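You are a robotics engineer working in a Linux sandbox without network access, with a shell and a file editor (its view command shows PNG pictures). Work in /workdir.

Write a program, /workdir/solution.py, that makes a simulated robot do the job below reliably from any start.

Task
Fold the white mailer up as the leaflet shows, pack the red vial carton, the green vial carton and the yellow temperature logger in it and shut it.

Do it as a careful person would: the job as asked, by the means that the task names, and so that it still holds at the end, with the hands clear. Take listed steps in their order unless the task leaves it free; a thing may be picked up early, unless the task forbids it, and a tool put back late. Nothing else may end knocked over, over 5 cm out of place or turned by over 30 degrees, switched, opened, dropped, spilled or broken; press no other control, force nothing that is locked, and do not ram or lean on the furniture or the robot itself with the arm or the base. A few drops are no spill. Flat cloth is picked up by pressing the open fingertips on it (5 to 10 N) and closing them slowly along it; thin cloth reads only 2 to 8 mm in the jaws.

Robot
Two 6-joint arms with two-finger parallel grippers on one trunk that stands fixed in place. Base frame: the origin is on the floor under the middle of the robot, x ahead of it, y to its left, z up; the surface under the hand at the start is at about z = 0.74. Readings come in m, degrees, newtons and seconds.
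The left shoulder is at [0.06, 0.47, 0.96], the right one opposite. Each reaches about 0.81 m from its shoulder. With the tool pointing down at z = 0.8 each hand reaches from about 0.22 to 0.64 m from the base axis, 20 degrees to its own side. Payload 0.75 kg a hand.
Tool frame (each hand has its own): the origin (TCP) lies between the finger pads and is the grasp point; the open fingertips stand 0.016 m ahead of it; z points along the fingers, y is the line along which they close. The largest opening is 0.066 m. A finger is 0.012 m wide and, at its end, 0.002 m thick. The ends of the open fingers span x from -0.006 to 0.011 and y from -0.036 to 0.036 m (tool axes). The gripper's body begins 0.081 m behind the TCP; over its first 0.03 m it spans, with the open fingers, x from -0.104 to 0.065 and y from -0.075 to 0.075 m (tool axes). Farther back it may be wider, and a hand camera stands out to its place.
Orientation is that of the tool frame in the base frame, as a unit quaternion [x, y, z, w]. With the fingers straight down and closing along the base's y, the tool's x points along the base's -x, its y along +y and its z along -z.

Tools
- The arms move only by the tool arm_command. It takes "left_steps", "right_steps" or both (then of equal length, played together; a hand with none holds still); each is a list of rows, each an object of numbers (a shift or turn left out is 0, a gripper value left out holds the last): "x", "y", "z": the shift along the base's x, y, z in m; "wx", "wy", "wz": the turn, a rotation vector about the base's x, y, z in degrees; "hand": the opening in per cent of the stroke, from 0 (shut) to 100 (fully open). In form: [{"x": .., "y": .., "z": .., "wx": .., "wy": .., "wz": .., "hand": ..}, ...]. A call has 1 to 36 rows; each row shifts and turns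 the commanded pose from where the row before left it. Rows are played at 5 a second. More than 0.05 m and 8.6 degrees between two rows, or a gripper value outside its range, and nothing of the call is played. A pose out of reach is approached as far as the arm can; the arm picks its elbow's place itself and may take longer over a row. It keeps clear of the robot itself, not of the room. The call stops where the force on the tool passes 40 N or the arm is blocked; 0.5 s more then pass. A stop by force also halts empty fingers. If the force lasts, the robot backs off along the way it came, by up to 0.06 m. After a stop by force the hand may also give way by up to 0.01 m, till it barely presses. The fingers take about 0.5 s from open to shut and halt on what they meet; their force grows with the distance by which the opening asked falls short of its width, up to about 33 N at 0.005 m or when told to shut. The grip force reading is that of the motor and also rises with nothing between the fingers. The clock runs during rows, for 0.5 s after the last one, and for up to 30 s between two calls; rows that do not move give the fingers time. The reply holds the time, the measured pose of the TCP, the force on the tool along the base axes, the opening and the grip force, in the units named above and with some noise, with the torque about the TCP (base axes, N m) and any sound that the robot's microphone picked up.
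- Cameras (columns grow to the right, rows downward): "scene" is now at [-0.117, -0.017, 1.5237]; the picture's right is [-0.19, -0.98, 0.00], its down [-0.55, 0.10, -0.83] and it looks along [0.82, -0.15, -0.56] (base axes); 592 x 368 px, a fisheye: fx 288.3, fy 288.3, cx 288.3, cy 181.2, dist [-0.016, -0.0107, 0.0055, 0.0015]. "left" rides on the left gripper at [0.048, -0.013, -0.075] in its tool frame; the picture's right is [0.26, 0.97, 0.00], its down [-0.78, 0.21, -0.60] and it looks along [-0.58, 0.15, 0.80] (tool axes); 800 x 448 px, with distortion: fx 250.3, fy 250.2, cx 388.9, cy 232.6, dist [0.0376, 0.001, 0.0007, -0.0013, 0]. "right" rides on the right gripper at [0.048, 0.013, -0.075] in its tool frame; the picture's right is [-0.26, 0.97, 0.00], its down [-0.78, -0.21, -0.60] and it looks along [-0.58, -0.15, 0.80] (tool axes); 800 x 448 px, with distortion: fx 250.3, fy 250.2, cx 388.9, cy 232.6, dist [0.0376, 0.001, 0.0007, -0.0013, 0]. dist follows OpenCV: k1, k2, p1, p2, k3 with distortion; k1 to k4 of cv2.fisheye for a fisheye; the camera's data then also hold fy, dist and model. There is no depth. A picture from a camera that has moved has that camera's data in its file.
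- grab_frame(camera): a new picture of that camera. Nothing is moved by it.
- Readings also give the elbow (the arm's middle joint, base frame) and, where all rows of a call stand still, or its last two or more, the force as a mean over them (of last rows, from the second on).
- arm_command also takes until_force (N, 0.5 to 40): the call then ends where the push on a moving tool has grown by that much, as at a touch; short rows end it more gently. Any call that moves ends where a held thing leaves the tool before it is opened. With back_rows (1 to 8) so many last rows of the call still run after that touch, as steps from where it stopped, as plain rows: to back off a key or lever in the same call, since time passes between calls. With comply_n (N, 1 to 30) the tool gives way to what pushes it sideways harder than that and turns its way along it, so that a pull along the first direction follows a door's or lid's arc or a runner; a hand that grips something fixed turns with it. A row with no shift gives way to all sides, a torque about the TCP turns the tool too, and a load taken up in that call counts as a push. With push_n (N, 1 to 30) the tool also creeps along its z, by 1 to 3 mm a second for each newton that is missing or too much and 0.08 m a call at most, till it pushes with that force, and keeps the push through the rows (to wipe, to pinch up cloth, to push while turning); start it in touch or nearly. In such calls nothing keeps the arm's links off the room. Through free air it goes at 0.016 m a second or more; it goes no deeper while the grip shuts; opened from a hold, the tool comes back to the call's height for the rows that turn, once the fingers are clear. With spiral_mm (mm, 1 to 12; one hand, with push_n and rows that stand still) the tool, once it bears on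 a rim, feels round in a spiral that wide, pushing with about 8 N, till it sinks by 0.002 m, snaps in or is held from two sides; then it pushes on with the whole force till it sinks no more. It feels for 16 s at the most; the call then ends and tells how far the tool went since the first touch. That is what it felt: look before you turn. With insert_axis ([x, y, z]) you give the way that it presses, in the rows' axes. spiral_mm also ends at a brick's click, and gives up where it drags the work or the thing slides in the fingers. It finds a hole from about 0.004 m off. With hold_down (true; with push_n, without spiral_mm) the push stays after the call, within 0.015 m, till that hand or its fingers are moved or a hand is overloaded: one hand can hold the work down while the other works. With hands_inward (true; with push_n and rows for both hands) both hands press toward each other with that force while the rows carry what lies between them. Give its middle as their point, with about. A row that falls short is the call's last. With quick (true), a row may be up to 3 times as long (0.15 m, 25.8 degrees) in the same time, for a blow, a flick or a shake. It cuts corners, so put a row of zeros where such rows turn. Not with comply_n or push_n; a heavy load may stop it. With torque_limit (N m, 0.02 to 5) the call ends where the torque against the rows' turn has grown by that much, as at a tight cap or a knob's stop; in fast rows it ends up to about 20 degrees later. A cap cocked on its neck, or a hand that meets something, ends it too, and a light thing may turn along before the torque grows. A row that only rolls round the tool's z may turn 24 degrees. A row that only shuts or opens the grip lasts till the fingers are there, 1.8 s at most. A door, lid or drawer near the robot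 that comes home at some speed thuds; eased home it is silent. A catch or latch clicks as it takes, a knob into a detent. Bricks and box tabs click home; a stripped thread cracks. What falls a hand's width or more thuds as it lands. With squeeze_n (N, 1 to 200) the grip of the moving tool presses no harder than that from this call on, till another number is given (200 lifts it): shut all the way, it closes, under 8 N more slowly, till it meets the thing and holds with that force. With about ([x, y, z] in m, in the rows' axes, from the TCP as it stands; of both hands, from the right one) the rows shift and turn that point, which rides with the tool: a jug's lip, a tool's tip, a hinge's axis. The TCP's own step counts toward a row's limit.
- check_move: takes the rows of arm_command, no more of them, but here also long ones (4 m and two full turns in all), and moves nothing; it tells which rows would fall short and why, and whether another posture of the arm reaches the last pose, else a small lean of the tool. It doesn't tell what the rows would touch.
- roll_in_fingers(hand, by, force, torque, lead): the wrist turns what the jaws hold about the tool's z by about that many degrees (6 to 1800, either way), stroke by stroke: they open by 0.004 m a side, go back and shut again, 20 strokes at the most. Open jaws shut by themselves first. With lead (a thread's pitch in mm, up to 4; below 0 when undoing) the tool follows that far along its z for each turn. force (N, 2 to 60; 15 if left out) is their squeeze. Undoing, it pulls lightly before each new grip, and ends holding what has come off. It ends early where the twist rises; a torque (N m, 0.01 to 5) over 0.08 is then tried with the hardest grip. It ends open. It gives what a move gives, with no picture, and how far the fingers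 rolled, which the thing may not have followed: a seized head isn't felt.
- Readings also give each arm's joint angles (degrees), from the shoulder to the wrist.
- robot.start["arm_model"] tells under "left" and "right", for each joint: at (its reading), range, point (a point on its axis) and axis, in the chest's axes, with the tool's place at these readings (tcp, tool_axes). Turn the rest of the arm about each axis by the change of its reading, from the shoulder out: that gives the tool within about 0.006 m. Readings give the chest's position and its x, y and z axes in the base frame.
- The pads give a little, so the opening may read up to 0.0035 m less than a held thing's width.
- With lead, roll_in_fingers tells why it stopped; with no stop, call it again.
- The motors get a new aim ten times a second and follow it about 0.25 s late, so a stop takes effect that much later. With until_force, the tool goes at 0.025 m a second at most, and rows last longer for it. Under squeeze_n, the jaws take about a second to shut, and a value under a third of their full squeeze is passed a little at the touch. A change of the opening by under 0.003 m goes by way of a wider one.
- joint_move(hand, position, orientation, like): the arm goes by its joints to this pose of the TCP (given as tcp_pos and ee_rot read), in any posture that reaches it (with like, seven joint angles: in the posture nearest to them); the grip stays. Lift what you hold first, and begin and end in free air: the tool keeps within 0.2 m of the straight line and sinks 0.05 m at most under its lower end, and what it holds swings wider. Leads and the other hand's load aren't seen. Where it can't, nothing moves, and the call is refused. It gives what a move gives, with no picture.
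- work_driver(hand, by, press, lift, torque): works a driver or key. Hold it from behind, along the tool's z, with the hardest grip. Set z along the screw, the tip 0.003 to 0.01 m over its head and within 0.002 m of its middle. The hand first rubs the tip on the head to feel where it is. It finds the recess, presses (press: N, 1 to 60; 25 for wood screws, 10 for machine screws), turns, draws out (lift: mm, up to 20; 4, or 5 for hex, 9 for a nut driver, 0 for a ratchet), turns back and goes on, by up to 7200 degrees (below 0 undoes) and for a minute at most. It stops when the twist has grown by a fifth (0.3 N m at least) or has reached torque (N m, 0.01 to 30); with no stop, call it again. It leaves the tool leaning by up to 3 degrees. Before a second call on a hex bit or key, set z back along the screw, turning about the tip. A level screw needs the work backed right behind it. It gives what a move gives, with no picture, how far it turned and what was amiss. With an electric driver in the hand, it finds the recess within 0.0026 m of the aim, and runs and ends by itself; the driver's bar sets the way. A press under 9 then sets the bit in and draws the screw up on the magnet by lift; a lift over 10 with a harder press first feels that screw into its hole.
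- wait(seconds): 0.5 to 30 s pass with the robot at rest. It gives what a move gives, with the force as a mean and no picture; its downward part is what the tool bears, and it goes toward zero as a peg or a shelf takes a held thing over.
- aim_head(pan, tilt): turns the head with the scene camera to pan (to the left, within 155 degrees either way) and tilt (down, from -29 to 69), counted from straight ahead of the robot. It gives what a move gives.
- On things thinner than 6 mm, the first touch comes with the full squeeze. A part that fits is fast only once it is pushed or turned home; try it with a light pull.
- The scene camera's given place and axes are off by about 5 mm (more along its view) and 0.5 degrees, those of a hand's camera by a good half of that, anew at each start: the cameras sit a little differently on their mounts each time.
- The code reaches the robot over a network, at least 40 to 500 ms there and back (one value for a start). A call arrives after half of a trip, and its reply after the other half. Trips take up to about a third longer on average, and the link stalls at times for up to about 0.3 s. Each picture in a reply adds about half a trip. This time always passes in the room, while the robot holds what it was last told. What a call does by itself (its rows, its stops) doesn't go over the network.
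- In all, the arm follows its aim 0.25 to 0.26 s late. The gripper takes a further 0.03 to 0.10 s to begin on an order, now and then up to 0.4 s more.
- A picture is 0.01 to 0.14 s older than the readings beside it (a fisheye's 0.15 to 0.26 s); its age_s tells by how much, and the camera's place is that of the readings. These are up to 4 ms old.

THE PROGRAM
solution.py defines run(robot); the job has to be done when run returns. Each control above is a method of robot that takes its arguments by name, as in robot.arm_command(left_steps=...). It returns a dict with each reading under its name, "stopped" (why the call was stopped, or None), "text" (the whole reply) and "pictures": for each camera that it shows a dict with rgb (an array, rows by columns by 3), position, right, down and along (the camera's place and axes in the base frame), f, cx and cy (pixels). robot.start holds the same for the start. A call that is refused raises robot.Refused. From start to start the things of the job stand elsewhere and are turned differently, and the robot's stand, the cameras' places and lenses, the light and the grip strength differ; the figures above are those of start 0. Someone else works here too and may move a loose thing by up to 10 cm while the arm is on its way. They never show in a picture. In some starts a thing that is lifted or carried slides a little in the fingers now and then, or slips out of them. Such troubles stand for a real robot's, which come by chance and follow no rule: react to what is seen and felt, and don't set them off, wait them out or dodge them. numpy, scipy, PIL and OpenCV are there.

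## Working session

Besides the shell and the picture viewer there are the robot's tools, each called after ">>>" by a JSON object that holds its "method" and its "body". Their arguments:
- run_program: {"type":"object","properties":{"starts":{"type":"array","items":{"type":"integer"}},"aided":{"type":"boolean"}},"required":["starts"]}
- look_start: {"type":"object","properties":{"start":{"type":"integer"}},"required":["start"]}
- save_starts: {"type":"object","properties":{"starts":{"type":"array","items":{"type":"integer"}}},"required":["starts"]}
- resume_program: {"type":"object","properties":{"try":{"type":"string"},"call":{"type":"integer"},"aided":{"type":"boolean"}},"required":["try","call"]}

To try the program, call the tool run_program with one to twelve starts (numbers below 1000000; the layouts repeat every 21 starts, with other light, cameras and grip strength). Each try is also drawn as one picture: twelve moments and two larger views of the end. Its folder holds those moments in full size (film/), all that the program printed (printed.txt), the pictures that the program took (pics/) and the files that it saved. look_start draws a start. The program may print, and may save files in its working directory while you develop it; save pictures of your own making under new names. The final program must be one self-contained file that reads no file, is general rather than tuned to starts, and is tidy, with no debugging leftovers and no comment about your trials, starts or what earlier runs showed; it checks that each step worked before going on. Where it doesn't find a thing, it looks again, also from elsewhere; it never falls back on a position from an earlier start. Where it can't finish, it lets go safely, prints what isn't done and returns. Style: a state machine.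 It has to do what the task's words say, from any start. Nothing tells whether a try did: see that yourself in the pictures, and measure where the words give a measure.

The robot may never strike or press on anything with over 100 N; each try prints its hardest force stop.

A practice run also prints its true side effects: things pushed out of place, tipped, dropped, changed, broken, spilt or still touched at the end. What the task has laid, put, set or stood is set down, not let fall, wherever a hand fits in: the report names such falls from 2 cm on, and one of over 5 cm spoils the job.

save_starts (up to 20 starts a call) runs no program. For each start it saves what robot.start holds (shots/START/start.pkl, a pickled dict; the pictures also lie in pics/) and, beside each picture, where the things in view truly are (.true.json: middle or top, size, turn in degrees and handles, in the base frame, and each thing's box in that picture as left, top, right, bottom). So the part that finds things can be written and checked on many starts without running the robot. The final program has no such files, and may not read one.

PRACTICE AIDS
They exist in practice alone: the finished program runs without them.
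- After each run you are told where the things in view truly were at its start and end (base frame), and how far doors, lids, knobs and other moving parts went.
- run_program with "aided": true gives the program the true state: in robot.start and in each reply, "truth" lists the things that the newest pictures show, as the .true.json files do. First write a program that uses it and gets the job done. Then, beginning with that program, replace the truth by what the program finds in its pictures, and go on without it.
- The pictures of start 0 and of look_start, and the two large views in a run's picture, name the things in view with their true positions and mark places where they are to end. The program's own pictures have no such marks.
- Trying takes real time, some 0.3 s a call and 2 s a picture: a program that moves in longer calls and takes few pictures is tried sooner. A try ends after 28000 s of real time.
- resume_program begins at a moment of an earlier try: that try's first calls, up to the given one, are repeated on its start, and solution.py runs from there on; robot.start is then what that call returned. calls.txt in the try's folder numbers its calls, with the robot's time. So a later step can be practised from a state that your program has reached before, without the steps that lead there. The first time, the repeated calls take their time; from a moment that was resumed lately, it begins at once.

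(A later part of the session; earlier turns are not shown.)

```bash
cd /workdir && ls dev tools runs | head -100 && wc -l dev/*.py tools/*.py
```

```text
dev:
calib.py
debug.py
e1.py
e2.py
e3.py
e4.py
e5.py
job.py
job0.py
kin.py
lib0.py
model.py
parts.txt
rig.py
view.py

runs:
003_start0
004_start0
005_start0
006_start0
007_start0
007_start1
008_start0
009_start0
010_start0
011_start0
012_start0
013_start0
014_start0
015_start0
016_start0
017_start0
018_start0
019_start0
020_start0
021_start0
022_start0
023_start0
024_start0
025_start0
026_start0
027_start0
028_start0
029_start0
030_start0
031_start0

tools:
build.py
cal.py
common.py
fric.py
geo.py
grip.py
mont.py
parts.py
rect.py
summ.py
t1.py
t2.py
t3.py
t4.py
t5.py
t6.py
takes.py
tips.py
vis0.py
   37 dev/calib.py
   63 dev/debug.py
   14 dev/e1.py
    9 dev/e2.py
   25 dev/e3.py
    7 dev/e4.py
   19 dev/e5.py
   82 dev/job.py
  116 dev/job0.py
  104 dev/kin.py
   45 dev/lib0.py
   99 dev/model.py
  262 dev/rig.py
  159 dev/view.py
    7 tools/build.py
   37 tools/cal.py
    3 tools/common.py
   17 tools/fric.py
   88 tools/geo.py
   13 tools/grip.py
   17 tools/mont.py
   18 tools/parts.py
   26 tools/rect.py
   15 tools/summ.py
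   16 tools/t1.py
    4 tools/t2.py
    8 tools/t3.py
    9 tools/t4.py
   12 tools/t5.py
    9 tools/t6.py
   18 tools/takes.py
   31 tools/tips.py
   64 tools/vis0.py
 1453 total
```

```bash
cd /workdir && cat dev/kin.py dev/rig.py dev/debug.py
```

```text
import numpy as np
import cv2
from scipy.ndimage import gaussian_filter, map_coordinates
from scipy.spatial.transform import Rotation

SIDES = ('left', 'right')
JOINTS = [0, 1, 3, 4, 5, 6]          # the readings list a fixed joint too


# ---------------------------------------------------------------- geometry

def unit(v):
    v = np.asarray(v, float)
    return v / np.linalg.norm(v)


def cross(a, b):
    return np.array([a[1] * b[2] - a[2] * b[1], a[2] * b[0] - a[0] * b[2], a[0] * b[1] - a[1] * b[0]])


def rotm(w):
    """Rotation matrix of a rotation vector in radians."""
    return cv2.Rodrigues(np.asarray(w, float).reshape(3, 1))[0]


def rotv(R):
    return Rotation.from_matrix(R[:3, :3]).as_rotvec()


def frame(p=(0, 0, 0), R=None):
    T = np.eye(4)
    T[:3, 3] = p
    if R is not None:
        T[:3, :3] = R
    return T


def inv(T):
    return frame(-T[:3, :3].T @ T[:3, 3], T[:3, :3].T)


def apply(T, P):
    return np.asarray(P, float) @ T[:3, :3].T + T[:3, 3]


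def turn(axis, degrees, point=(0, 0, 0)):
    """The motion that turns about an axis through a point."""
    R = rotm(unit(axis) * np.radians(degrees))
    return frame(point - R @ np.asarray(point, float), R)


def shift(x, y, z):
    return frame((x, y, z))


def blend(A, B, t):
    R = rotm(t * rotv(B[:3, :3] @ A[:3, :3].T)) @ A[:3, :3]
    return frame(A[:3, 3] + t * (B[:3, 3] - A[:3, 3]), R)


def gap(A, B):
    """Distance (m) and angle (degrees) between two poses."""
    return np.linalg.norm(A[:3, 3] - B[:3, 3]), np.degrees(np.linalg.norm(rotv(A[:3, :3] @ B[:3, :3].T)))


class Chain:
    """Kinematics of one arm, from the model that the robot reports."""

    def __init__(self, model, chest):
        self.at = np.radians(np.array(model['at'])[JOINTS])
        self.limits = np.radians(np.array(model['range'])[JOINTS])
        self.points = apply(chest, np.array(model['point'])[JOINTS])
        self.axes = np.array([chest[:3, :3] @ unit(model['axis'][j]) for j in JOINTS])
        self.tool = chest @ frame(model['tcp'], Rotation.from_matrix(np.array(model['tool_axes']).T).as_matrix())

    def links(self, q):
        """Tool pose, and a point on each joint's axis with that axis."""
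        R, t, points, axes = np.eye(3), np.zeros(3), [], []
        for p, a, d in zip(self.points, self.axes, q - self.at):
            points.append(R @ p + t)
            axes.append(R @ a)
            R = R @ rotm(a * d)
            t = points[-1] - R @ p
        return frame(t, R) @ self.tool, np.array(points), np.array(axes)

    def fk(self, q):
        return self.links(q)[0]

    def jacobian(self, q):
        T, points, axes = self.links(q)
        return T, np.vstack([np.cross(axes, T[:3, 3] - points).T, axes.T])

    def ik(self, target, q):
        """Joint angles nearest to q for a tool pose, and what is left of the error (m)."""
        scale = np.array([1, 1, 1, 0.2, 0.2, 0.2])
        for _ in range(60):
            T, J = self.jacobian(q)
            e = np.r_[target[:3, 3] - T[:3, 3], rotv(target[:3, :3] @ T[:3, :3].T)] * scale
            if np.linalg.norm(e) < 2e-5:
                break
            J = J * scale[:, None]
            d = np.linalg.solve(J.T @ J + (1e-6 + 0.01 * e @ e) * np.eye(6), J.T @ e)
            q = np.clip(q + d / max(1, np.abs(d).max() / 0.4), *self.limits.T)
        return q, np.linalg.norm(e)


# ---------------------------------------------------------------- the arms

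TIP = shift(0.0034, 0, 0.016)        # the middle of the fingertips, in the tool frame
STROKE = 0.066
PARKED = np.radians([15, 0, 95])      # the first three joints of an arm that is out of the way
# How far a joint's command has to lead it, going down and going up in angle.
LEAD = np.radians([[-0.2, -1.85, -0.65, -0.2, -0.35, -0.3], [0.2, 0.0, 0.05, 0.3, 0.3, 0.3]])
STIFFNESS = np.array([130.0, 170, 230, 15, 45, 12])      # of the joints, N m/rad
# Errors of one arm: joint offsets, the camera's turn on its mount, the shift of the hand, sag of two joints.
ERROR_SIGMA = np.r_[np.radians([1, 1.5, 1.5, 2, 2, 2]), np.radians([0.3] * 3), [0.0015] * 3, np.radians([1.5] * 2)]


def aim(p, along, closing):
    """Fingertip pose: at p, the fingers pointing along a direction and closing along (about) another."""
    z = unit(along)
    y = unit(np.asarray(closing, float) - z * np.dot(closing, z))
    return frame(p, np.array([cross(y, z), y, z]).T)


def percent(width):
    return float(np.clip(100 * width / STROKE, 0, 100))


class Hand:
    """One arm: its readings, its command, and how its true pose differs from the read one."""

    def __init__(self, side, start):
        self.side = side
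        self.sign = 1 if side == 'left' else -1
        self.chain = Chain(start['arm_model'][side], frame(start['chest position'], np.array(start['chest axes']).T))
        self.error = np.zeros(len(ERROR_SIGMA))
        self.read(start)
        self.mount = inv(self.tcp) @ View(start['pictures'][side]).reported
        self.mount_read = self.mount
        self.opening = self.width
        self.stopped()

    def read(self, reply):
        self.tcp = frame(reply[self.side + '_tcp_pos'], Rotation.from_quat(reply[self.side + '_ee_rot']).as_matrix())
        self.q = self.chain.ik(self.tcp, np.radians(np.array(reply[self.side + '_joint angles'])[JOINTS]))[0]
        self.width = reply[self.side + '_gripper_width']
        self.force = np.array(reply[self.side + '_wrist_force'])

    def offsets(self, q, error):
        _, points, axes = self.chain.links(q)
        lever = lambda j, k: cross(points[k] - points[j], (0, 0, -1)) @ axes[j]
        sag = [0, error[12] * (lever(1, 2) + 2 * lever(1, 5) - 1.2), error[13] * (3 * lever(2, 5) - 0.8), 0, 0, 0]
        return error[:6] + sag

    def true_tcp(self, q, error=None):
        error = self.error if error is None else error
        return self.chain.fk(q + self.offsets(q, error)) @ frame(error[9:12])

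    def camera(self, q, error=None):
        error = self.error if error is None else error
        turned = rotm(error[6:9])
        tip = TIP[:3, 3]
        return self.true_tcp(q, error) @ frame(tip - turned @ tip, turned) @ self.mount

    @property
    def tip(self):
        """True pose of the fingertips."""
        return self.true_tcp(self.q) @ TIP

    @property
    def aimed(self):
        """Where the fingertips were last told to be."""
        return self.true_tcp(self.goal) @ TIP

    def joints_for(self, tip, q):
        """Joint readings at which the fingertips truly have this pose, and by how much that falls short."""
        q, miss = self.chain.ik(tip @ inv(TIP) @ frame(-self.error[9:12]), q + self.error[:6])
        return q - self.offsets(q - self.error[:6], self.error), miss

    def trace(self, route, q):
        """Joint readings along a route from a first guess, or None where it cannot be followed."""
        out = [self.joints_for(route[0], q)[0]]
        for a, b in zip(route[:1] + route, route):
            d, angle = gap(a, b)
            for t in np.linspace(0, 1, int(max(d / 0.025, angle / 8)) + 2)[1:]:
                q, miss = self.joints_for(blend(a, b, t), out[-1])
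                if miss > 0.002:
                    return None
                out.append(q)
        return np.array(out)

    def posture_for(self, route):
        """The joint readings at the start of a route from which it is followed best."""
        best, least = None, np.inf
        for wrist in ((0, 70, 90), (0, 70, -90), (0, -50, 90), (0, -50, -90), (100, 50, 0), (-100, 50, 0),
                      (100, -50, 0), (-100, -50, 0), np.degrees(self.q[3:])):
            q, miss = self.joints_for(route[0], np.radians(np.r_[30, 30, 100, wrist]))
            path = self.trace(route, q) if miss < 0.002 else None
            if path is not None:
                room = np.minimum(path - self.chain.limits[:, 0], self.chain.limits[:, 1] - path).min()
                room = min(room, np.abs(path[:, 4]).min() - 0.1)      # a straight wrist cannot steer
                cost = 10 * max(0, 0.3 - room) + 0.3 * np.abs(path[0] - self.q).sum() + 0.2 * np.abs(path[:, 3]).max()
                if cost < least:
                    best, least = path[0], cost
        if best is None:
            raise Trouble(f'the {self.side} hand cannot reach its work')
        return best

    def row_to(self, goal, lead):
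        """The row that commands these joint readings, with this lead over the friction."""
        T, J = self.chain.jacobian(goal)
        load = J.T @ np.r_[self.push, cross(T[:3, :3] @ TIP[:3, 3], self.push)]
        T = self.chain.fk(goal + lead + load / STIFFNESS)
        d, w = T[:3, 3] - self.command[:3, 3], np.degrees(rotv(T @ inv(self.command)))
        self.command, self.goal, self.lead = T, goal, lead
        return {key: float(value) for key, value in zip(('x', 'y', 'z', 'wx', 'wy', 'wz'), np.r_[d, w])}

    def row_along(self, goal):
        return self.row_to(goal, np.clip(self.lead + 10 * (goal - self.goal), *LEAD))

    def stopped(self):
        self.command, self.goal, self.lead, self.push = self.tcp, self.q, np.zeros(6), np.zeros(3)


def split_long_rows(rows):
    """Cuts rows (hand -> list) that are longer than the robot takes into equal parts."""
    out = {hand: [] for hand in rows}
    for both in zip(*rows.values()):
        size = max(np.linalg.norm([row.get(key, 0) for key in keys]) / limit for row in both
                   for keys, limit in ((('x', 'y', 'z'), 0.049), (('wx', 'wy', 'wz'), 8.5)))
        parts = int(size) + 1
        for hand, row in zip(rows, both):
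            out[hand] += [{key: value if key == 'hand' else value / parts for key, value in row.items()}] * parts
    return out


class Trouble(Exception):
    """A step did not work."""


class Rig:
    """Both arms and the cameras."""

    def __init__(self, robot):
        self.robot = robot
        self.reply = robot.start
        self.hands = {side: Hand(side, robot.start) for side in SIDES}
        self.left, self.right = self.hands['left'], self.hands['right']

    def take(self, reply):
        self.reply = reply
        for hand in self.hands.values():
            hand.read(reply)
        debug_take(self)
        return reply

    def jump(self, hand, q):
        """Goes by the joints through free air; afterwards the commanded pose is known exactly."""
        T = hand.chain.fk(q)
        self.take(self.robot.joint_move(hand=hand.side, position=T[:3, 3].tolist(),
                                        orientation=Rotation.from_matrix(T[:3, :3]).as_quat().tolist(),
                                        like=np.degrees(np.insert(q, 2, 0)).tolist()))
        hand.command, hand.goal, hand.lead, hand.push = T, hand.q, q - hand.q, np.zeros(3)

    def travel(self, hand, route, opening=None):
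        """Goes through free air to the start of a route, in the posture that suits all of it."""
        q = hand.posture_for(route)
        if opening is not None and abs(opening - hand.width) > 0.002:
            self.grip({hand: opening})
        tips = np.array([hand.chain.fk(hand.q + t * (q - hand.q))[:3, 3] for t in np.linspace(0, 1, 12)])
        line = np.linspace(tips[0], tips[-1], 12)
        if (hand.sign * (line - tips)[:, 1]).max() > 0.03 or (line - tips)[:, 2].max() > 0.03:
            for wrist in (hand.q[3:], q[3:]):
                self.jump(hand, np.r_[PARKED, wrist])
        self.jump(hand, q)

    def play(self, rows, **options):
        """Plays rows for one or both hands."""
        rows = split_long_rows(rows)
        count = len(next(iter(rows.values())))
        for first in range(0, count, 36):
            steps = {hand.side + '_steps': part[first:first + 36] for hand, part in rows.items()}
            reply = self.take(self.robot.arm_command(**steps, **options))
            why = reply['stopped'] or ('out of reach' if 'out of reach' in reply['text'] else None)
            if why:
                for hand in self.hands.values():
                    if reply['stopped'] or f'{hand.side} hand out of reach' in reply['text']:
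                        hand.stopped()
                raise Trouble(f'the arm was stopped ({why})')

    def move(self, paths, speed=0.12, spin=30, opening=None, push=None, settle=0, **options):
        """Takes the fingertips along paths (hand -> pose or list of poses, of equal lengths)."""
        paths = {hand: [hand.aimed] + (path if isinstance(path, list) else [path]) for hand, path in paths.items()}
        legs = len(next(iter(paths.values()))) - 1
        cost = [max(max(d / speed, a / spin) for d, a in (gap(path[i], path[i + 1]) for path in paths.values()))
                for i in range(legs)]
        clock = np.r_[0, np.cumsum(np.array(cost) + 1e-6)]
        count = int(np.ceil(clock[-1] * 5))
        goals = {hand: [] for hand in paths}
        for hand, path in paths.items():
            q = hand.goal
            for t in np.arange(1, count + 1) * clock[-1] / count:
                i = min(np.searchsorted(clock, t) - 1, legs - 1)
                q, miss = hand.joints_for(blend(path[i], path[i + 1], (t - clock[i]) / (clock[i + 1] - clock[i])), q)
                if miss > 0.003:
                    raise Trouble(f'the {hand.side} hand cannot reach {np.round(path[i + 1][:3, 3], 3)}')
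                goals[hand].append(q)
        rows = {hand: [] for hand in paths}
        for hand in paths:
            before, after = hand.push, np.array((push or {}).get(hand, (0, 0, 0)), float)
            for i, q in enumerate(goals[hand]):
                hand.push = before + (after - before) * min(1, (i + 1) / min(count, 3))
                rows[hand].append(hand.row_along(q))
        for hand, width in (opening or {}).items():
            told = before = hand.opening
            for i, row in enumerate(rows[hand]):
                now = before + (width - before) * (i + 1) / count
                if i + 1 == count or min(abs(now - told), abs(width - now)) > 0.0035:
                    row['hand'], told = percent(now), now
            hand.opening = width
        self.play(rows, **options)
        self.settle(list(paths), settle)

    def follow(self, hand, steps):
        """One row for each (fingertip pose, push)."""
        rows = []
        for tip, push in steps:
            hand.push = np.array(push, float)
            rows.append(hand.row_along(hand.joints_for(tip, hand.goal)[0]))
        self.play({hand: rows})

    def settle(self, hands, tries=2, within=0.001):
        """Corrects for what the friction has left between goal and reading."""
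        for _ in range(tries):
            rows = {}
            for hand in hands:
                off = gap(hand.tip, hand.aimed)
                if off[0] > within or off[1] > 1.0:
                    e = hand.goal - hand.q
                    edge = np.where(e > 0, np.maximum(LEAD[1], hand.lead), np.minimum(LEAD[0], hand.lead))
                    near = np.abs(edge - hand.lead) < np.radians(0.25)
                    lead = np.where(near, hand.lead + e, edge)
                    lead = np.where(np.abs(e) < np.radians(0.07), hand.lead, lead)
                    rows[hand] = [hand.row_to(hand.goal, np.clip(lead, LEAD[0] - 0.015, LEAD[1] + 0.015)), {'x': 0}]
            if not rows:
                return
            self.play(rows)

    def grip(self, widths, **options):
        for hand, width in widths.items():
            hand.opening = width
        self.play({hand: [{'hand': percent(width)}, {'x': 0}] for hand, width in widths.items()}, **options)

    def look(self, hand=None):
        """A picture from a hand (with the camera's true pose) or from the head."""
        name = hand.side if hand else 'scene'
        reply = self.robot.grab_frame(camera=name)
        view = View(reply['pictures'][name])
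        view.hand = hand
        if hand:
            view.q = hand.chain.ik(view.reported @ inv(hand.mount_read), hand.q)[0]
            view.pose = hand.camera(view.q)
            view.opening = hand.width
        debug_view(self, view, reply)
        return view
import pickle
np.set_printoptions(suppress=True, precision=1, linewidth=200)
LOG = []
TRUTH = {}
def debug_view(rig, view, reply):
    name = view.hand.side if view.hand else 'scene'
    rig.last_truth = reply.get('truth') or []
    for t in reply.get('truth') or []:
        TRUTH[t['name'].replace('white mailer ', '')] = dict(t, time=rig.reply['time'])
    LOG.append(dict(cam=name, pic=reply['pictures'][name], pose=view.pose, truth=reply.get('truth'), time=rig.reply['time'],
                    q={s: h.q for s, h in rig.hands.items()}, lead={s: h.lead for s, h in rig.hands.items()}, tip={s: h.tip for s, h in rig.hands.items()},
                    width={s: h.width for s, h in rig.hands.items()}, box=getattr(rig, 'box', None)))
TAKES = []
def debug_take(rig):
    TAKES.append((rig.robot.n, {s: (h.command, h.q, h.force, np.array(rig.reply[s + '_ft_torque']), h.aimed, h.tip, h.push) for s, h in rig.hands.items()}))
def debug_save():
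    pickle.dump(LOG, open('log.pkl', 'wb')); pickle.dump(TAKES, open('takes.pkl', 'wb'))
import base64
RESUME = None
class Counted:
    def __init__(s, robot, n=0): s._r = robot; s.n = n; s.start = robot.start; s.Refused = robot.Refused
    def __getattr__(s, k):
        f = getattr(s._r, k)
        def g(**kw):
            s.n += 1
            r = f(**kw)
            odd = [l for l in r['text'].split('\n') if not l.startswith(('time:', 'left_', 'right_', 'chest ', 'head pan', 'taken', 'left joints allow', 'right joints allow', 'truth', 'stops so far'))]
            if odd: print(f'<{s.n}>', ' / '.join(odd)[:400])
            return r
        return g
import io, types
class _P(pickle.Pickler):
    def persistent_id(s, o):
        if isinstance(o, type) and o.__module__ == Rig.__module__: return o.__name__
        if isinstance(o, Counted): return 'ROBOT'
    def reducer_override(s, o):
        if isinstance(o, View): return (int, ())
        if type(o).__module__ == Rig.__module__ and not isinstance(o, (type, Counted)): return (object.__new__, (type(o),), o.__dict__)
        return NotImplemented
def checkpoint(rig, name, extra=None):
    rig.reply = {k: v for k, v in rig.reply.items() if k != 'pictures'}
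    with open(f'ck_{name}.pkl', 'wb') as f: _P(f).dump((rig.robot.n, rig, extra))
    print('CHECKPOINT', name, rig.robot.n, 't', rig.reply['time'])
def make_rig(robot):
    c = Counted(robot)
    if RESUME is None:
        return Rig(c), None
    class U(pickle.Unpickler):
        def persistent_load(s, n): return c if n == 'ROBOT' else globals()[n]
    c.n, rig, extra = U(io.BytesIO(base64.b64decode(RESUME))).load()
    for h in rig.hands.values(): h.__dict__.setdefault('opening', h.width)
    return rig, extra
def angles_now(rig, *names):
    T = {t['name'].replace('white mailer ', ''): t for t in rig.last_truth}
    s = ' '.join(f"{n}={t['now']:.0f}" for n, t in T.items() if 'now' in t and (abs(t['now']) > 0.5 or n in names))
    m = T.get('white mailer')
    return s + (f" | box {m['centre']} {m['yaw']} tilt {m['tilt']}" if m else '')
def report(rig, tag, hand=None, cam='none'):
    if cam != 'none': rig.look(cam)
    else: rig.last_truth = rig.reply.get('truth') or []
    extra = ''
    if hand: extra = f"tip {(inv(rig.box) @ hand.tip)[:3, 3] * 1e3} off {(inv(rig.box) @ hand.tip - inv(rig.box) @ hand.aimed)[:3, 3] * 1e3} F {hand.force}"
    print(f"[{rig.robot.n}] {tag}", extra, angles_now(rig))
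```

```bash
cd /workdir && cat dev/model.py dev/job0.py dev/job.py dev/e4.py
```

```text
# ---------------------------------------------------------------- the mailer
# Its frame: origin on the table under the middle of the floor, x toward the lid, y left, z up.

CARD = 0.003
TABLE = 0.74


def mirrored(half):
    return half + [(u, -v) for u, v in reversed(half)]


def build_panels():
    """name -> (parent, a point of the crease, its axis, outline), all as on the flat blank."""
    table = {'floor': (None, (0, 0), (1, 0), mirrored([(-54, 93), (54, 93)])),
             'front': ('floor', (-54, 0), (0, 1), mirrored([(-117, 90), (-54, 90)])),
             'back': ('floor', (54, 0), (0, -1), mirrored([(54, 90), (117, 90)])),
             'lid': ('back', (117, 0), (0, -1), mirrored([(117, 82), (221.5, 82)])),
             'tuck': ('lid', (221.5, 0), (0, -1),
                      mirrored([(221.5, 77.5), (258, 77.5), (268, 75), (275.5, 67), (277.5, 58)]))}
    ear = [(57, 90), (57, 135), (61, 139), (99.5, 139), (113.5, 114), (115, 90)]
    for s, side in ((1, 'left'), (-1, 'right')):
        for name, parent, v, shape in (
                ('front ear', 'front', 90, [(-u, v) for u, v in reversed(ear)]),
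                ('back ear', 'back', 90, ear),
                ('outer', 'floor', 93.2, [(-55, 93.2), (-55, 156.3), (55, 156.3), (55, 93.2)]),
                ('top', side + ' outer', 156.3, [(-51, 156.3), (-51, 163.1), (51, 163.1), (51, 156.3)]),
                ('inner', side + ' top', 163.1, [(-51, 163.1), (-48, 224), (48, 224), (51, 163.1)]),
                ('wing', 'lid', 82, [(120, 82), (125, 98), (135, 111), (148, 124), (164, 135.5), (196, 135.5),
                                     (215, 82)])):
            table[side + ' ' + name] = (parent, (0, s * v), (s, 0), [(a, s * b) for a, b in shape[::s]])
    return {name: (parent, np.r_[np.array(point) / 1000, CARD / 2], np.r_[axis, 0.0], np.array(shape) / 1000)
            for name, (parent, point, axis, shape) in table.items()}


PANELS = build_panels()


def folded(name, angles):
    """Takes points of a panel from the flat blank to where they are with the creases at these angles."""
    parent, point, axis, _ = PANELS[name]
    if parent is None:
        return np.eye(4)
    return folded(parent, angles) @ turn(axis, angles.get(name, 0), point)


def blank_edges():
    """The flat blank's free edges and its slots."""
    runs = [[(277.5, 0), (277.5, 58), (275.5, 67), (268, 75), (258, 77.5), (224, 77.5)],
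            [(214, 85), (196, 135.5), (164, 135.5), (148, 124), (135, 111), (125, 98)],
            [(114.8, 95), (113.5, 114), (99.5, 139), (62, 139)], [(55, 141), (55, 154)],
            [(50.7, 165), (48, 224), (40, 224)], [(14, 224), (-14, 224)], [(-40, 224), (-48, 224), (-50.7, 165)],
            [(-55, 154), (-55, 141)], [(-62, 139), (-99.5, 139), (-113.5, 114), (-114.8, 95)],
            [(-117, 88), (-117, 13)]]
    runs += [[(u - 11.5, 89), (u + 11.5, 89), (u + 11.5, 84), (u - 11.5, 84), (u - 11.5, 89)] for u in (-27.5, 27.5)]
    segments = []
    for run in runs:
        for a, b in zip(run, run[1:]):
            du, dv = unit(np.subtract(b, a))
            for s in (1, -1):
                segments.append(((a[0] / 1e3, s * a[1] / 1e3, CARD), (b[0] / 1e3, s * b[1] / 1e3, CARD),
                                 (dv, -s * du, 0)))
    return sample_edges(segments, 0.004)


BLANK_EDGES = blank_edges()


def on_table(x, y, yaw, z=TABLE):
    return shift(x, y, z) @ turn((0, 0, 1), yaw)


def yaw_of(T):
    return np.degrees(np.arctan2(T[1, 0], T[0, 0]))


def find_blank(view):
    """Rough place of the flat blank in a picture, by laying its shape over the table's plane; or None."""
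    cell = 0.004
    x, y = np.arange(-0.1, 0.85, cell), np.arange(-0.6, 0.6, cell)
    X, Y = np.meshgrid(x, y, indexing='ij')
    px = view.project(np.stack([X, Y, np.full_like(X, TABLE)], -1))
    grey = np.where(view.inside(px), view.sample(view.pale, px), 0)
    desk = grey[(X > 0.25) & (X < 0.62) & (np.abs(Y) < 0.45) & (grey > 0)]
    low, high = np.percentile(desk, [35, 93])
    white = np.where(grey > (low + high) / 2, 1, np.where(grey > 0.65 * low, -1, 0)).astype(np.float32)
    half, best = 76, (0, None)
    for yaw in range(-90, 91, 3):
        R = turn((0, 0, 1), yaw)[:2, :2]
        shape = np.zeros((2 * half + 1,) * 2, np.uint8)
        for panel in PANELS.values():
            cv2.fillPoly(shape, [np.round((panel[3] @ R.T)[:, ::-1] / cell + half).astype(np.int32)], 1)
        kernel = 2.0 * shape - cv2.dilate(shape, np.ones((11, 11), np.uint8))
        score = cv2.filter2D(white, -1, kernel.astype(np.float32), borderType=cv2.BORDER_CONSTANT)
        i, j = np.unravel_index(np.argmax(score), score.shape)
        if score[i, j] / np.abs(kernel).sum() > best[0]:
            best = (score[i, j] / np.abs(kernel).sum(), on_table(x[i], y[j], yaw))
    return best[1] if best[0] > 0.4 else None
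def mm(*p):
    return np.array(p, float) / 1000


def pose(p, along, closing, camera=(-1, 0, 0.3), span=0.0):
    """Fingertip pose with the camera on the side nearest to a direction.

    With span (the jaws' opening), p is the end of one pad and the other lies that far along closing."""
    T = aim(p, along, closing) @ shift(0, span / 2, 0)
    return T if T[:3, 0] @ camera > 0 else T @ turn((0, 0, 1), 180)


def park(hand):
    return aim((0.33, hand.sign * 0.36, 1.02), (0, 0, -1), (0, 1, 0))

def survey(rig):
    for hand in rig.hands.values():
        rig.jump(hand, hand.joints_for(park(hand), hand.q)[0])
    rig.take(rig.robot.aim_head(pan=0, tilt=48))
    box = find_blank(rig.look())
    print('blank', box[:3, 3] * 1e3, yaw_of(box))
    seen = []
    for hand in rig.hands.values():
        s = hand.sign
        c = box[:3, 3]
        for k, (p, lean, roll) in enumerate((((0.02, 0.10, 0.15), (-0.35, -0.35), 0), ((0.0, 0.10, 0.10), (0, -0.35), 70), ((0.0, 0.06, 0.08), (0, -0.8), 0))):
            along = (lean[0], s * lean[1], -1)
            rig.move({hand: aim(c + np.array(p) * (1, s, 1), along, (0, 1, 0)) @ turn((0, 0, 1), s * roll)}, speed=0.2, spin=38)
            view = rig.look(hand)
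            if k == 0:
                hand.mount_read = inv(hand.tcp) @ view.reported
                hand.mount, _, n = fit_mount(view, hand.mount_read, hand.width)
                view.pose = hand.camera(view.q)
            fit = sight_blank(view, box)
            if fit:
                seen.append((view, *fit))
                box, rms = calibrate(list(rig.hands.values()), seen, box)
            print(hand.side, fit is not None, rms, box[:3, 3] * 1e3, yaw_of(box))
        rig.move({hand: aim(c + (0, s * 0.22, 0.14), (0, -s * 0.5, -1), (0, 1, 0))}, speed=0.2)
    rig.box = box

def true_box(rig):
    """dev only: box pose from the truth of the last picture."""
    T = {t['name'].replace('white mailer ', ''): t for t in rig.last_truth}
    ang = {n: t['now'] for n, t in TRUTH.items() if 'now' in t}
    ang = {NAMES[n]: a for n, a in ang.items() if n in NAMES}
    A, Bp = [], []
    for n, t in T.items():
        m = 'floor' if n == 'white mailer' else NAMES.get(n)
        if m in CENTRES and 'centre' in t:
            A.append(apply(folded(m, ang), np.r_[CENTRES[m], 0.0015])[:2]); Bp.append(t['centre'][:2])
    A, Bp = np.array(A), np.array(Bp)
    a, b = A - A.mean(0), Bp - Bp.mean(0)
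    yaw = np.degrees(np.arctan2((a[:, 0] * b[:, 1] - a[:, 1] * b[:, 0]).sum(), (a * b).sum()))
    c = Bp.mean(0) - turn((0, 0, 1), yaw)[:2, :2] @ A.mean(0)
    return on_table(*c, yaw)
NAMES = {'front wall': 'front', 'back wall': 'back', 'lid': 'lid', 'tuck flap': 'tuck'}
CENTRES = {'floor': (0, 0), 'front': (-0.0855, 0), 'back': (0.0855, 0), 'lid': (0.170, 0)}
for s_, n_ in ((1, 'left'), (-1, 'right')):
    NAMES.update({n_ + ' ' + a: n_ + ' ' + b for a, b in (('front ear', 'front ear'), ('back ear', 'back ear'), ('outer wall', 'outer'), ('wall top', 'top'), ('inner wall', 'inner'), ('lid wing', 'wing'))})
    CENTRES.update({n_ + ' outer': (0, s_ * 0.1247), n_ + ' top': (0, s_ * 0.1597), n_ + ' inner': (0, s_ * 0.1935)})
def sync(rig, cam=None):
    rig.look(cam); B = true_box(rig); d = inv(rig.box) @ B
    print(f'   box {B[:2,3]*1e3} {yaw_of(B):.1f} moved {d[:2,3]*1e3} {yaw_of(d):.1f}', angles_now(rig).split('|')[0])
    rig.box = B

def drag(rig, goal):
    """Presses both hands on the blank and slides it to a goal."""
    both, carry = list(rig.hands.values()), goal @ inv(rig.box)
    x, y = max(rig.box[0, 3], 0.27), rig.box[1, 3]
    at = lambda h, p, z: pose((p[0], p[1], TABLE + z), (0.1, -0.5 * h.sign, -1), (0, 1, 0))
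    begin = {h: np.array([x, y + 0.085 * h.sign, TABLE]) for h in both}
    end = {h: apply(carry, begin[h]) for h in both}
    rig.move({h: at(h, begin[h], 0.04) for h in both}, opening={h: 0 for h in both})
    rig.move({h: at(h, begin[h], 0.0045) for h in both}, speed=0.06, settle=1)
    rig.move({h: at(h, begin[h], 0.004) for h in both}, speed=0.003, push={h: (0, 0, -3) for h in both})
    push = {h: 2.5 * unit(end[h] - begin[h] + 1e-6) + (0, 0, -3) for h in both}
    rig.move({h: at(h, end[h], 0.004) for h in both}, speed=0.04, push=push)
    print('short', [(end[h] - h.tip[:3, 3]) * 1e3 for h in both], [h.force for h in both])
    rig.move({h: shift(0, 0, 0.003) @ h.tip for h in both})
    rig.move({h: at(h, end[h], 0.05) for h in both}, speed=0.08)
    rig.box = goal

def hold(rig, hand, p, along, width=0.05, force=9):
    """Presses the card down with both fingertips."""
    at = lambda z: rig.box @ pose(mm(*p, z), along, cross(along, (0, 0, 1)), camera=(0, 0, 1))
    rig.move({hand: at(40)}, opening={hand: width}, speed=0.15, spin=40)
    rig.move({hand: at(5.5)}, speed=0.06, settle=1)
    rig.move({hand: at(5)}, speed=0.001, push={hand: (0, 0, -force)})

def let_go(rig, hand, up=0.06):
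    rig.move({hand: hand.aimed}, push={})
    rig.move({hand: shift(0, 0, up) @ hand.aimed}, speed=0.1)

def lift_edge(rig, hand, hinge, out, length, to=50, force=7, lean=0.3, rows=5, inward=0.0, probe=None):
    """Lifts a flat flap by the friction of one pad on its edge. hinge: a point of the crease; out: toward the edge."""
    B, out, up = rig.box, np.array(out, float), np.array([0, 0, 1.0])
    def at(degrees, r):
        a = np.radians(degrees)
        return B @ pose(hinge + r * (np.cos(a) * out + np.sin(a) * up), -lean * out - up, up - out, span=STROKE)
    def load(degrees):
        a = np.radians(degrees)
        ray, tangent = np.cos(a) * out + np.sin(a) * up, np.cos(a) * up - np.sin(a) * out
        return B[:3, :3] @ (1.5 * min(1, degrees / 10) * tangent - force * ray)
    rig.move({hand: shift(0, 0, 0.02) @ at(0, length + 0.008)}, opening={hand: STROKE}, speed=0.15, spin=40)
    rig.move({hand: at(0, length + 0.006)}, speed=0.04, settle=2)
    steps = [(at(0, length + 0.002), (0, 0, -1.5)), (at(0, length - 0.002), (0, 0, -1.5)), (at(0, length - 0.002), load(0) / 2 + (0, 0, -1)), (at(0, length - 0.002), load(0))]
    rig.follow(hand, steps)
    print('   load', fing(rig, hand), hand.force, [h.force for h in rig.hands.values() if h is not hand], end='')
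    rig.follow(hand, [(at(t * to, length - 0.002 - t * inward), load(t * to)) for t in np.arange(1, rows + 1) / rows])
    print(' top', fing(rig, hand), hand.force, [h.force for h in rig.hands.values() if h is not hand])
    if probe: probe()
    rig.move({hand: frame(B[:3, :3] @ out * 0.035) @ at(to, length)}, speed=0.05)
def fing(rig,h):
    P=[(inv(rig.box)@h.tip@shift(0,s*h.width/2,0))[:3,3]*1e3 for s in(-1,1)]
    return min(P,key=lambda p:p[2])


# ---------------------------------------------------------------- handling the card

UP = np.array([0, 0, 1.0])


def hold(rig, hand, p, along, closing, camera, width=0.05, force=10):
    """Presses the card down with both fingertips."""
    at = lambda z: rig.box @ pose(mm(*p, z), along, closing, camera)
    off = at(40) @ shift(0, 0, -0.05)
    rig.travel(hand, [off, at(40), at(5)], width)
    rig.move({hand: [at(40), at(5.5)]}, speed=0.08, settle=1)
    rig.move({hand: at(5)}, speed=0.001, push={hand: (0, 0, -force)})


def let_go(rig, hand, away):
    rig.move({hand: hand.aimed})
    lifted = shift(0, 0, 0.008) @ hand.aimed
    rig.move({hand: [lifted, frame(rig.box[:3, :3] @ away) @ lifted]}, speed=0.1)


def pop(rig, hand, hinge, out, length, lean=0.15, force=7, top=45, rows=2):
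    """Lifts a flat flap by the friction of one pad on its edge. hinge: a point of the crease; out: toward the edge."""
    box, out = rig.box, np.array(out, float)

    def at(degrees, r):
        a = np.radians(degrees)
        return box @ pose(hinge + r * (np.cos(a) * out + np.sin(a) * UP), -lean * out - UP, UP - out, span=STROKE)

    def load(degrees):
        a = np.radians(degrees)
        ray, tangent = np.cos(a) * out + np.sin(a) * UP, np.cos(a) * UP - np.sin(a) * out
        return box[:3, :3] @ (1.5 * min(1, degrees / 10) * tangent - force * ray)

    above, end = shift(0, 0, 0.09) @ at(0, length + 0.02), at(top + 10, length - 0.01)
    rig.travel(hand, [above, at(0, length), end], STROKE)
    rig.move({hand: shift(0, 0, 0.012) @ at(0, length + 0.008)})
    rig.move({hand: at(0, length + 0.006)}, speed=0.04, settle=2)
    down = -1.5 * UP
    rig.follow(hand, [(at(0, length + 0.002), down), (at(0, length - 0.002), down),
                      (at(0, length - 0.002), load(0) / 2 + down), (at(0, length - 0.002), load(0))])
    steps = [(at(t * top, length - 0.002 - t * 0.003), load(t * top)) for t in np.arange(1, rows + 1) / rows]
    rig.follow(hand, steps + [(end, load(top) / 2), (end, (0, 0, 0))])
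    print('top', fing(rig, hand), hand.force)
    rig.move({hand: [at(25, length + 0.015), above]}, speed=0.07)


def crease_wall(rig, wall, hand, helper, held):
    """Pinches the raised ear of the front or back wall, lays the wall over on the floor by it and stands it up."""
    s, f, box = hand.sign, 1 if wall == 'back' else -1, rig.box
    along = unit((0, -s * 0.72, -0.69))

    def at(degrees):
        panel = folded(wall, {wall: degrees})
        normal = unit(cross(panel[:3, 0], along))
        return box @ aim(apply(panel, mm(f * 98, s * 90, 1.5)) + 0.015 * cross(panel[:3, 0], normal), along, normal)

    def under(v, z, width):
        return box @ frame(mm(f * 98, s * v, z) + width / 2 * unit((0, -s * 0.69, 0.72)), (inv(box) @ at(0))[:3, :3])

    arc = [at(a) for a in range(0, 181, 10)]
    entry = [under(190, 80, STROKE), under(158, 12, STROKE), under(152, 3, STROKE)]
    away = arc[9] @ shift(0, 0, -0.12)
    rig.travel(hand, entry + arc + arc[:8:-1] + [away], STROKE)
    rig.move({hand: entry[1:]}, speed=0.08, settle=1)
    rig.move({hand: under(128, 3, STROKE)}, speed=0.04)
    rig.move({hand: under(111, 4, 0.028)}, speed=0.015, opening={hand: 0.028})
    rig.move({hand: arc[0]}, speed=0.008, opening={hand: 0.006})
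    rig.grip({hand: 0}); print('width', hand.width, np.degrees(hand.q)); sync(rig, hand)
    let_go(rig, helper, mm(0, -s * 10, 70))
    hold(rig, helper, *held)
    rig.grip({hand: 0.0045})
    def load(degrees):
        normal = box[:3, :3] @ folded(wall, {wall: degrees})[:3, 2]
        return normal * np.interp(degrees, (0, 90, 140, 180), (1, 2, 4, 6))

    for part in (range(6, 91, 6), range(96, 145, 6), range(150, 169, 6), (174, 180, 180)):
        rig.follow(hand, [(at(a), load(a)) for a in part]); print(fing(rig, hand), (hand.tip - hand.aimed)[:3, 3] * 1e3, hand.force, helper.force, hand.width * 1e3); sync(rig, hand)
    rig.follow(hand, [(at(a), load(a) * max(0, a - 140) / 40) for a in range(174, 89, -6)]); sync(rig, hand)
    rig.grip({hand: 0.02})
    rig.move({hand: away})
def run(robot):
  try:
    rig,_=make_rig(robot); L,R=rig.left,rig.right
    crease_wall(rig,'back',L,R,((-55,-20),(0,0,-1),(1,0,0),(0,1,0)))
    let_go(rig,R,mm(0,-60,110)); sync(rig,L); sync(rig)
    checkpoint(rig,'back')
  finally: debug_save()
```

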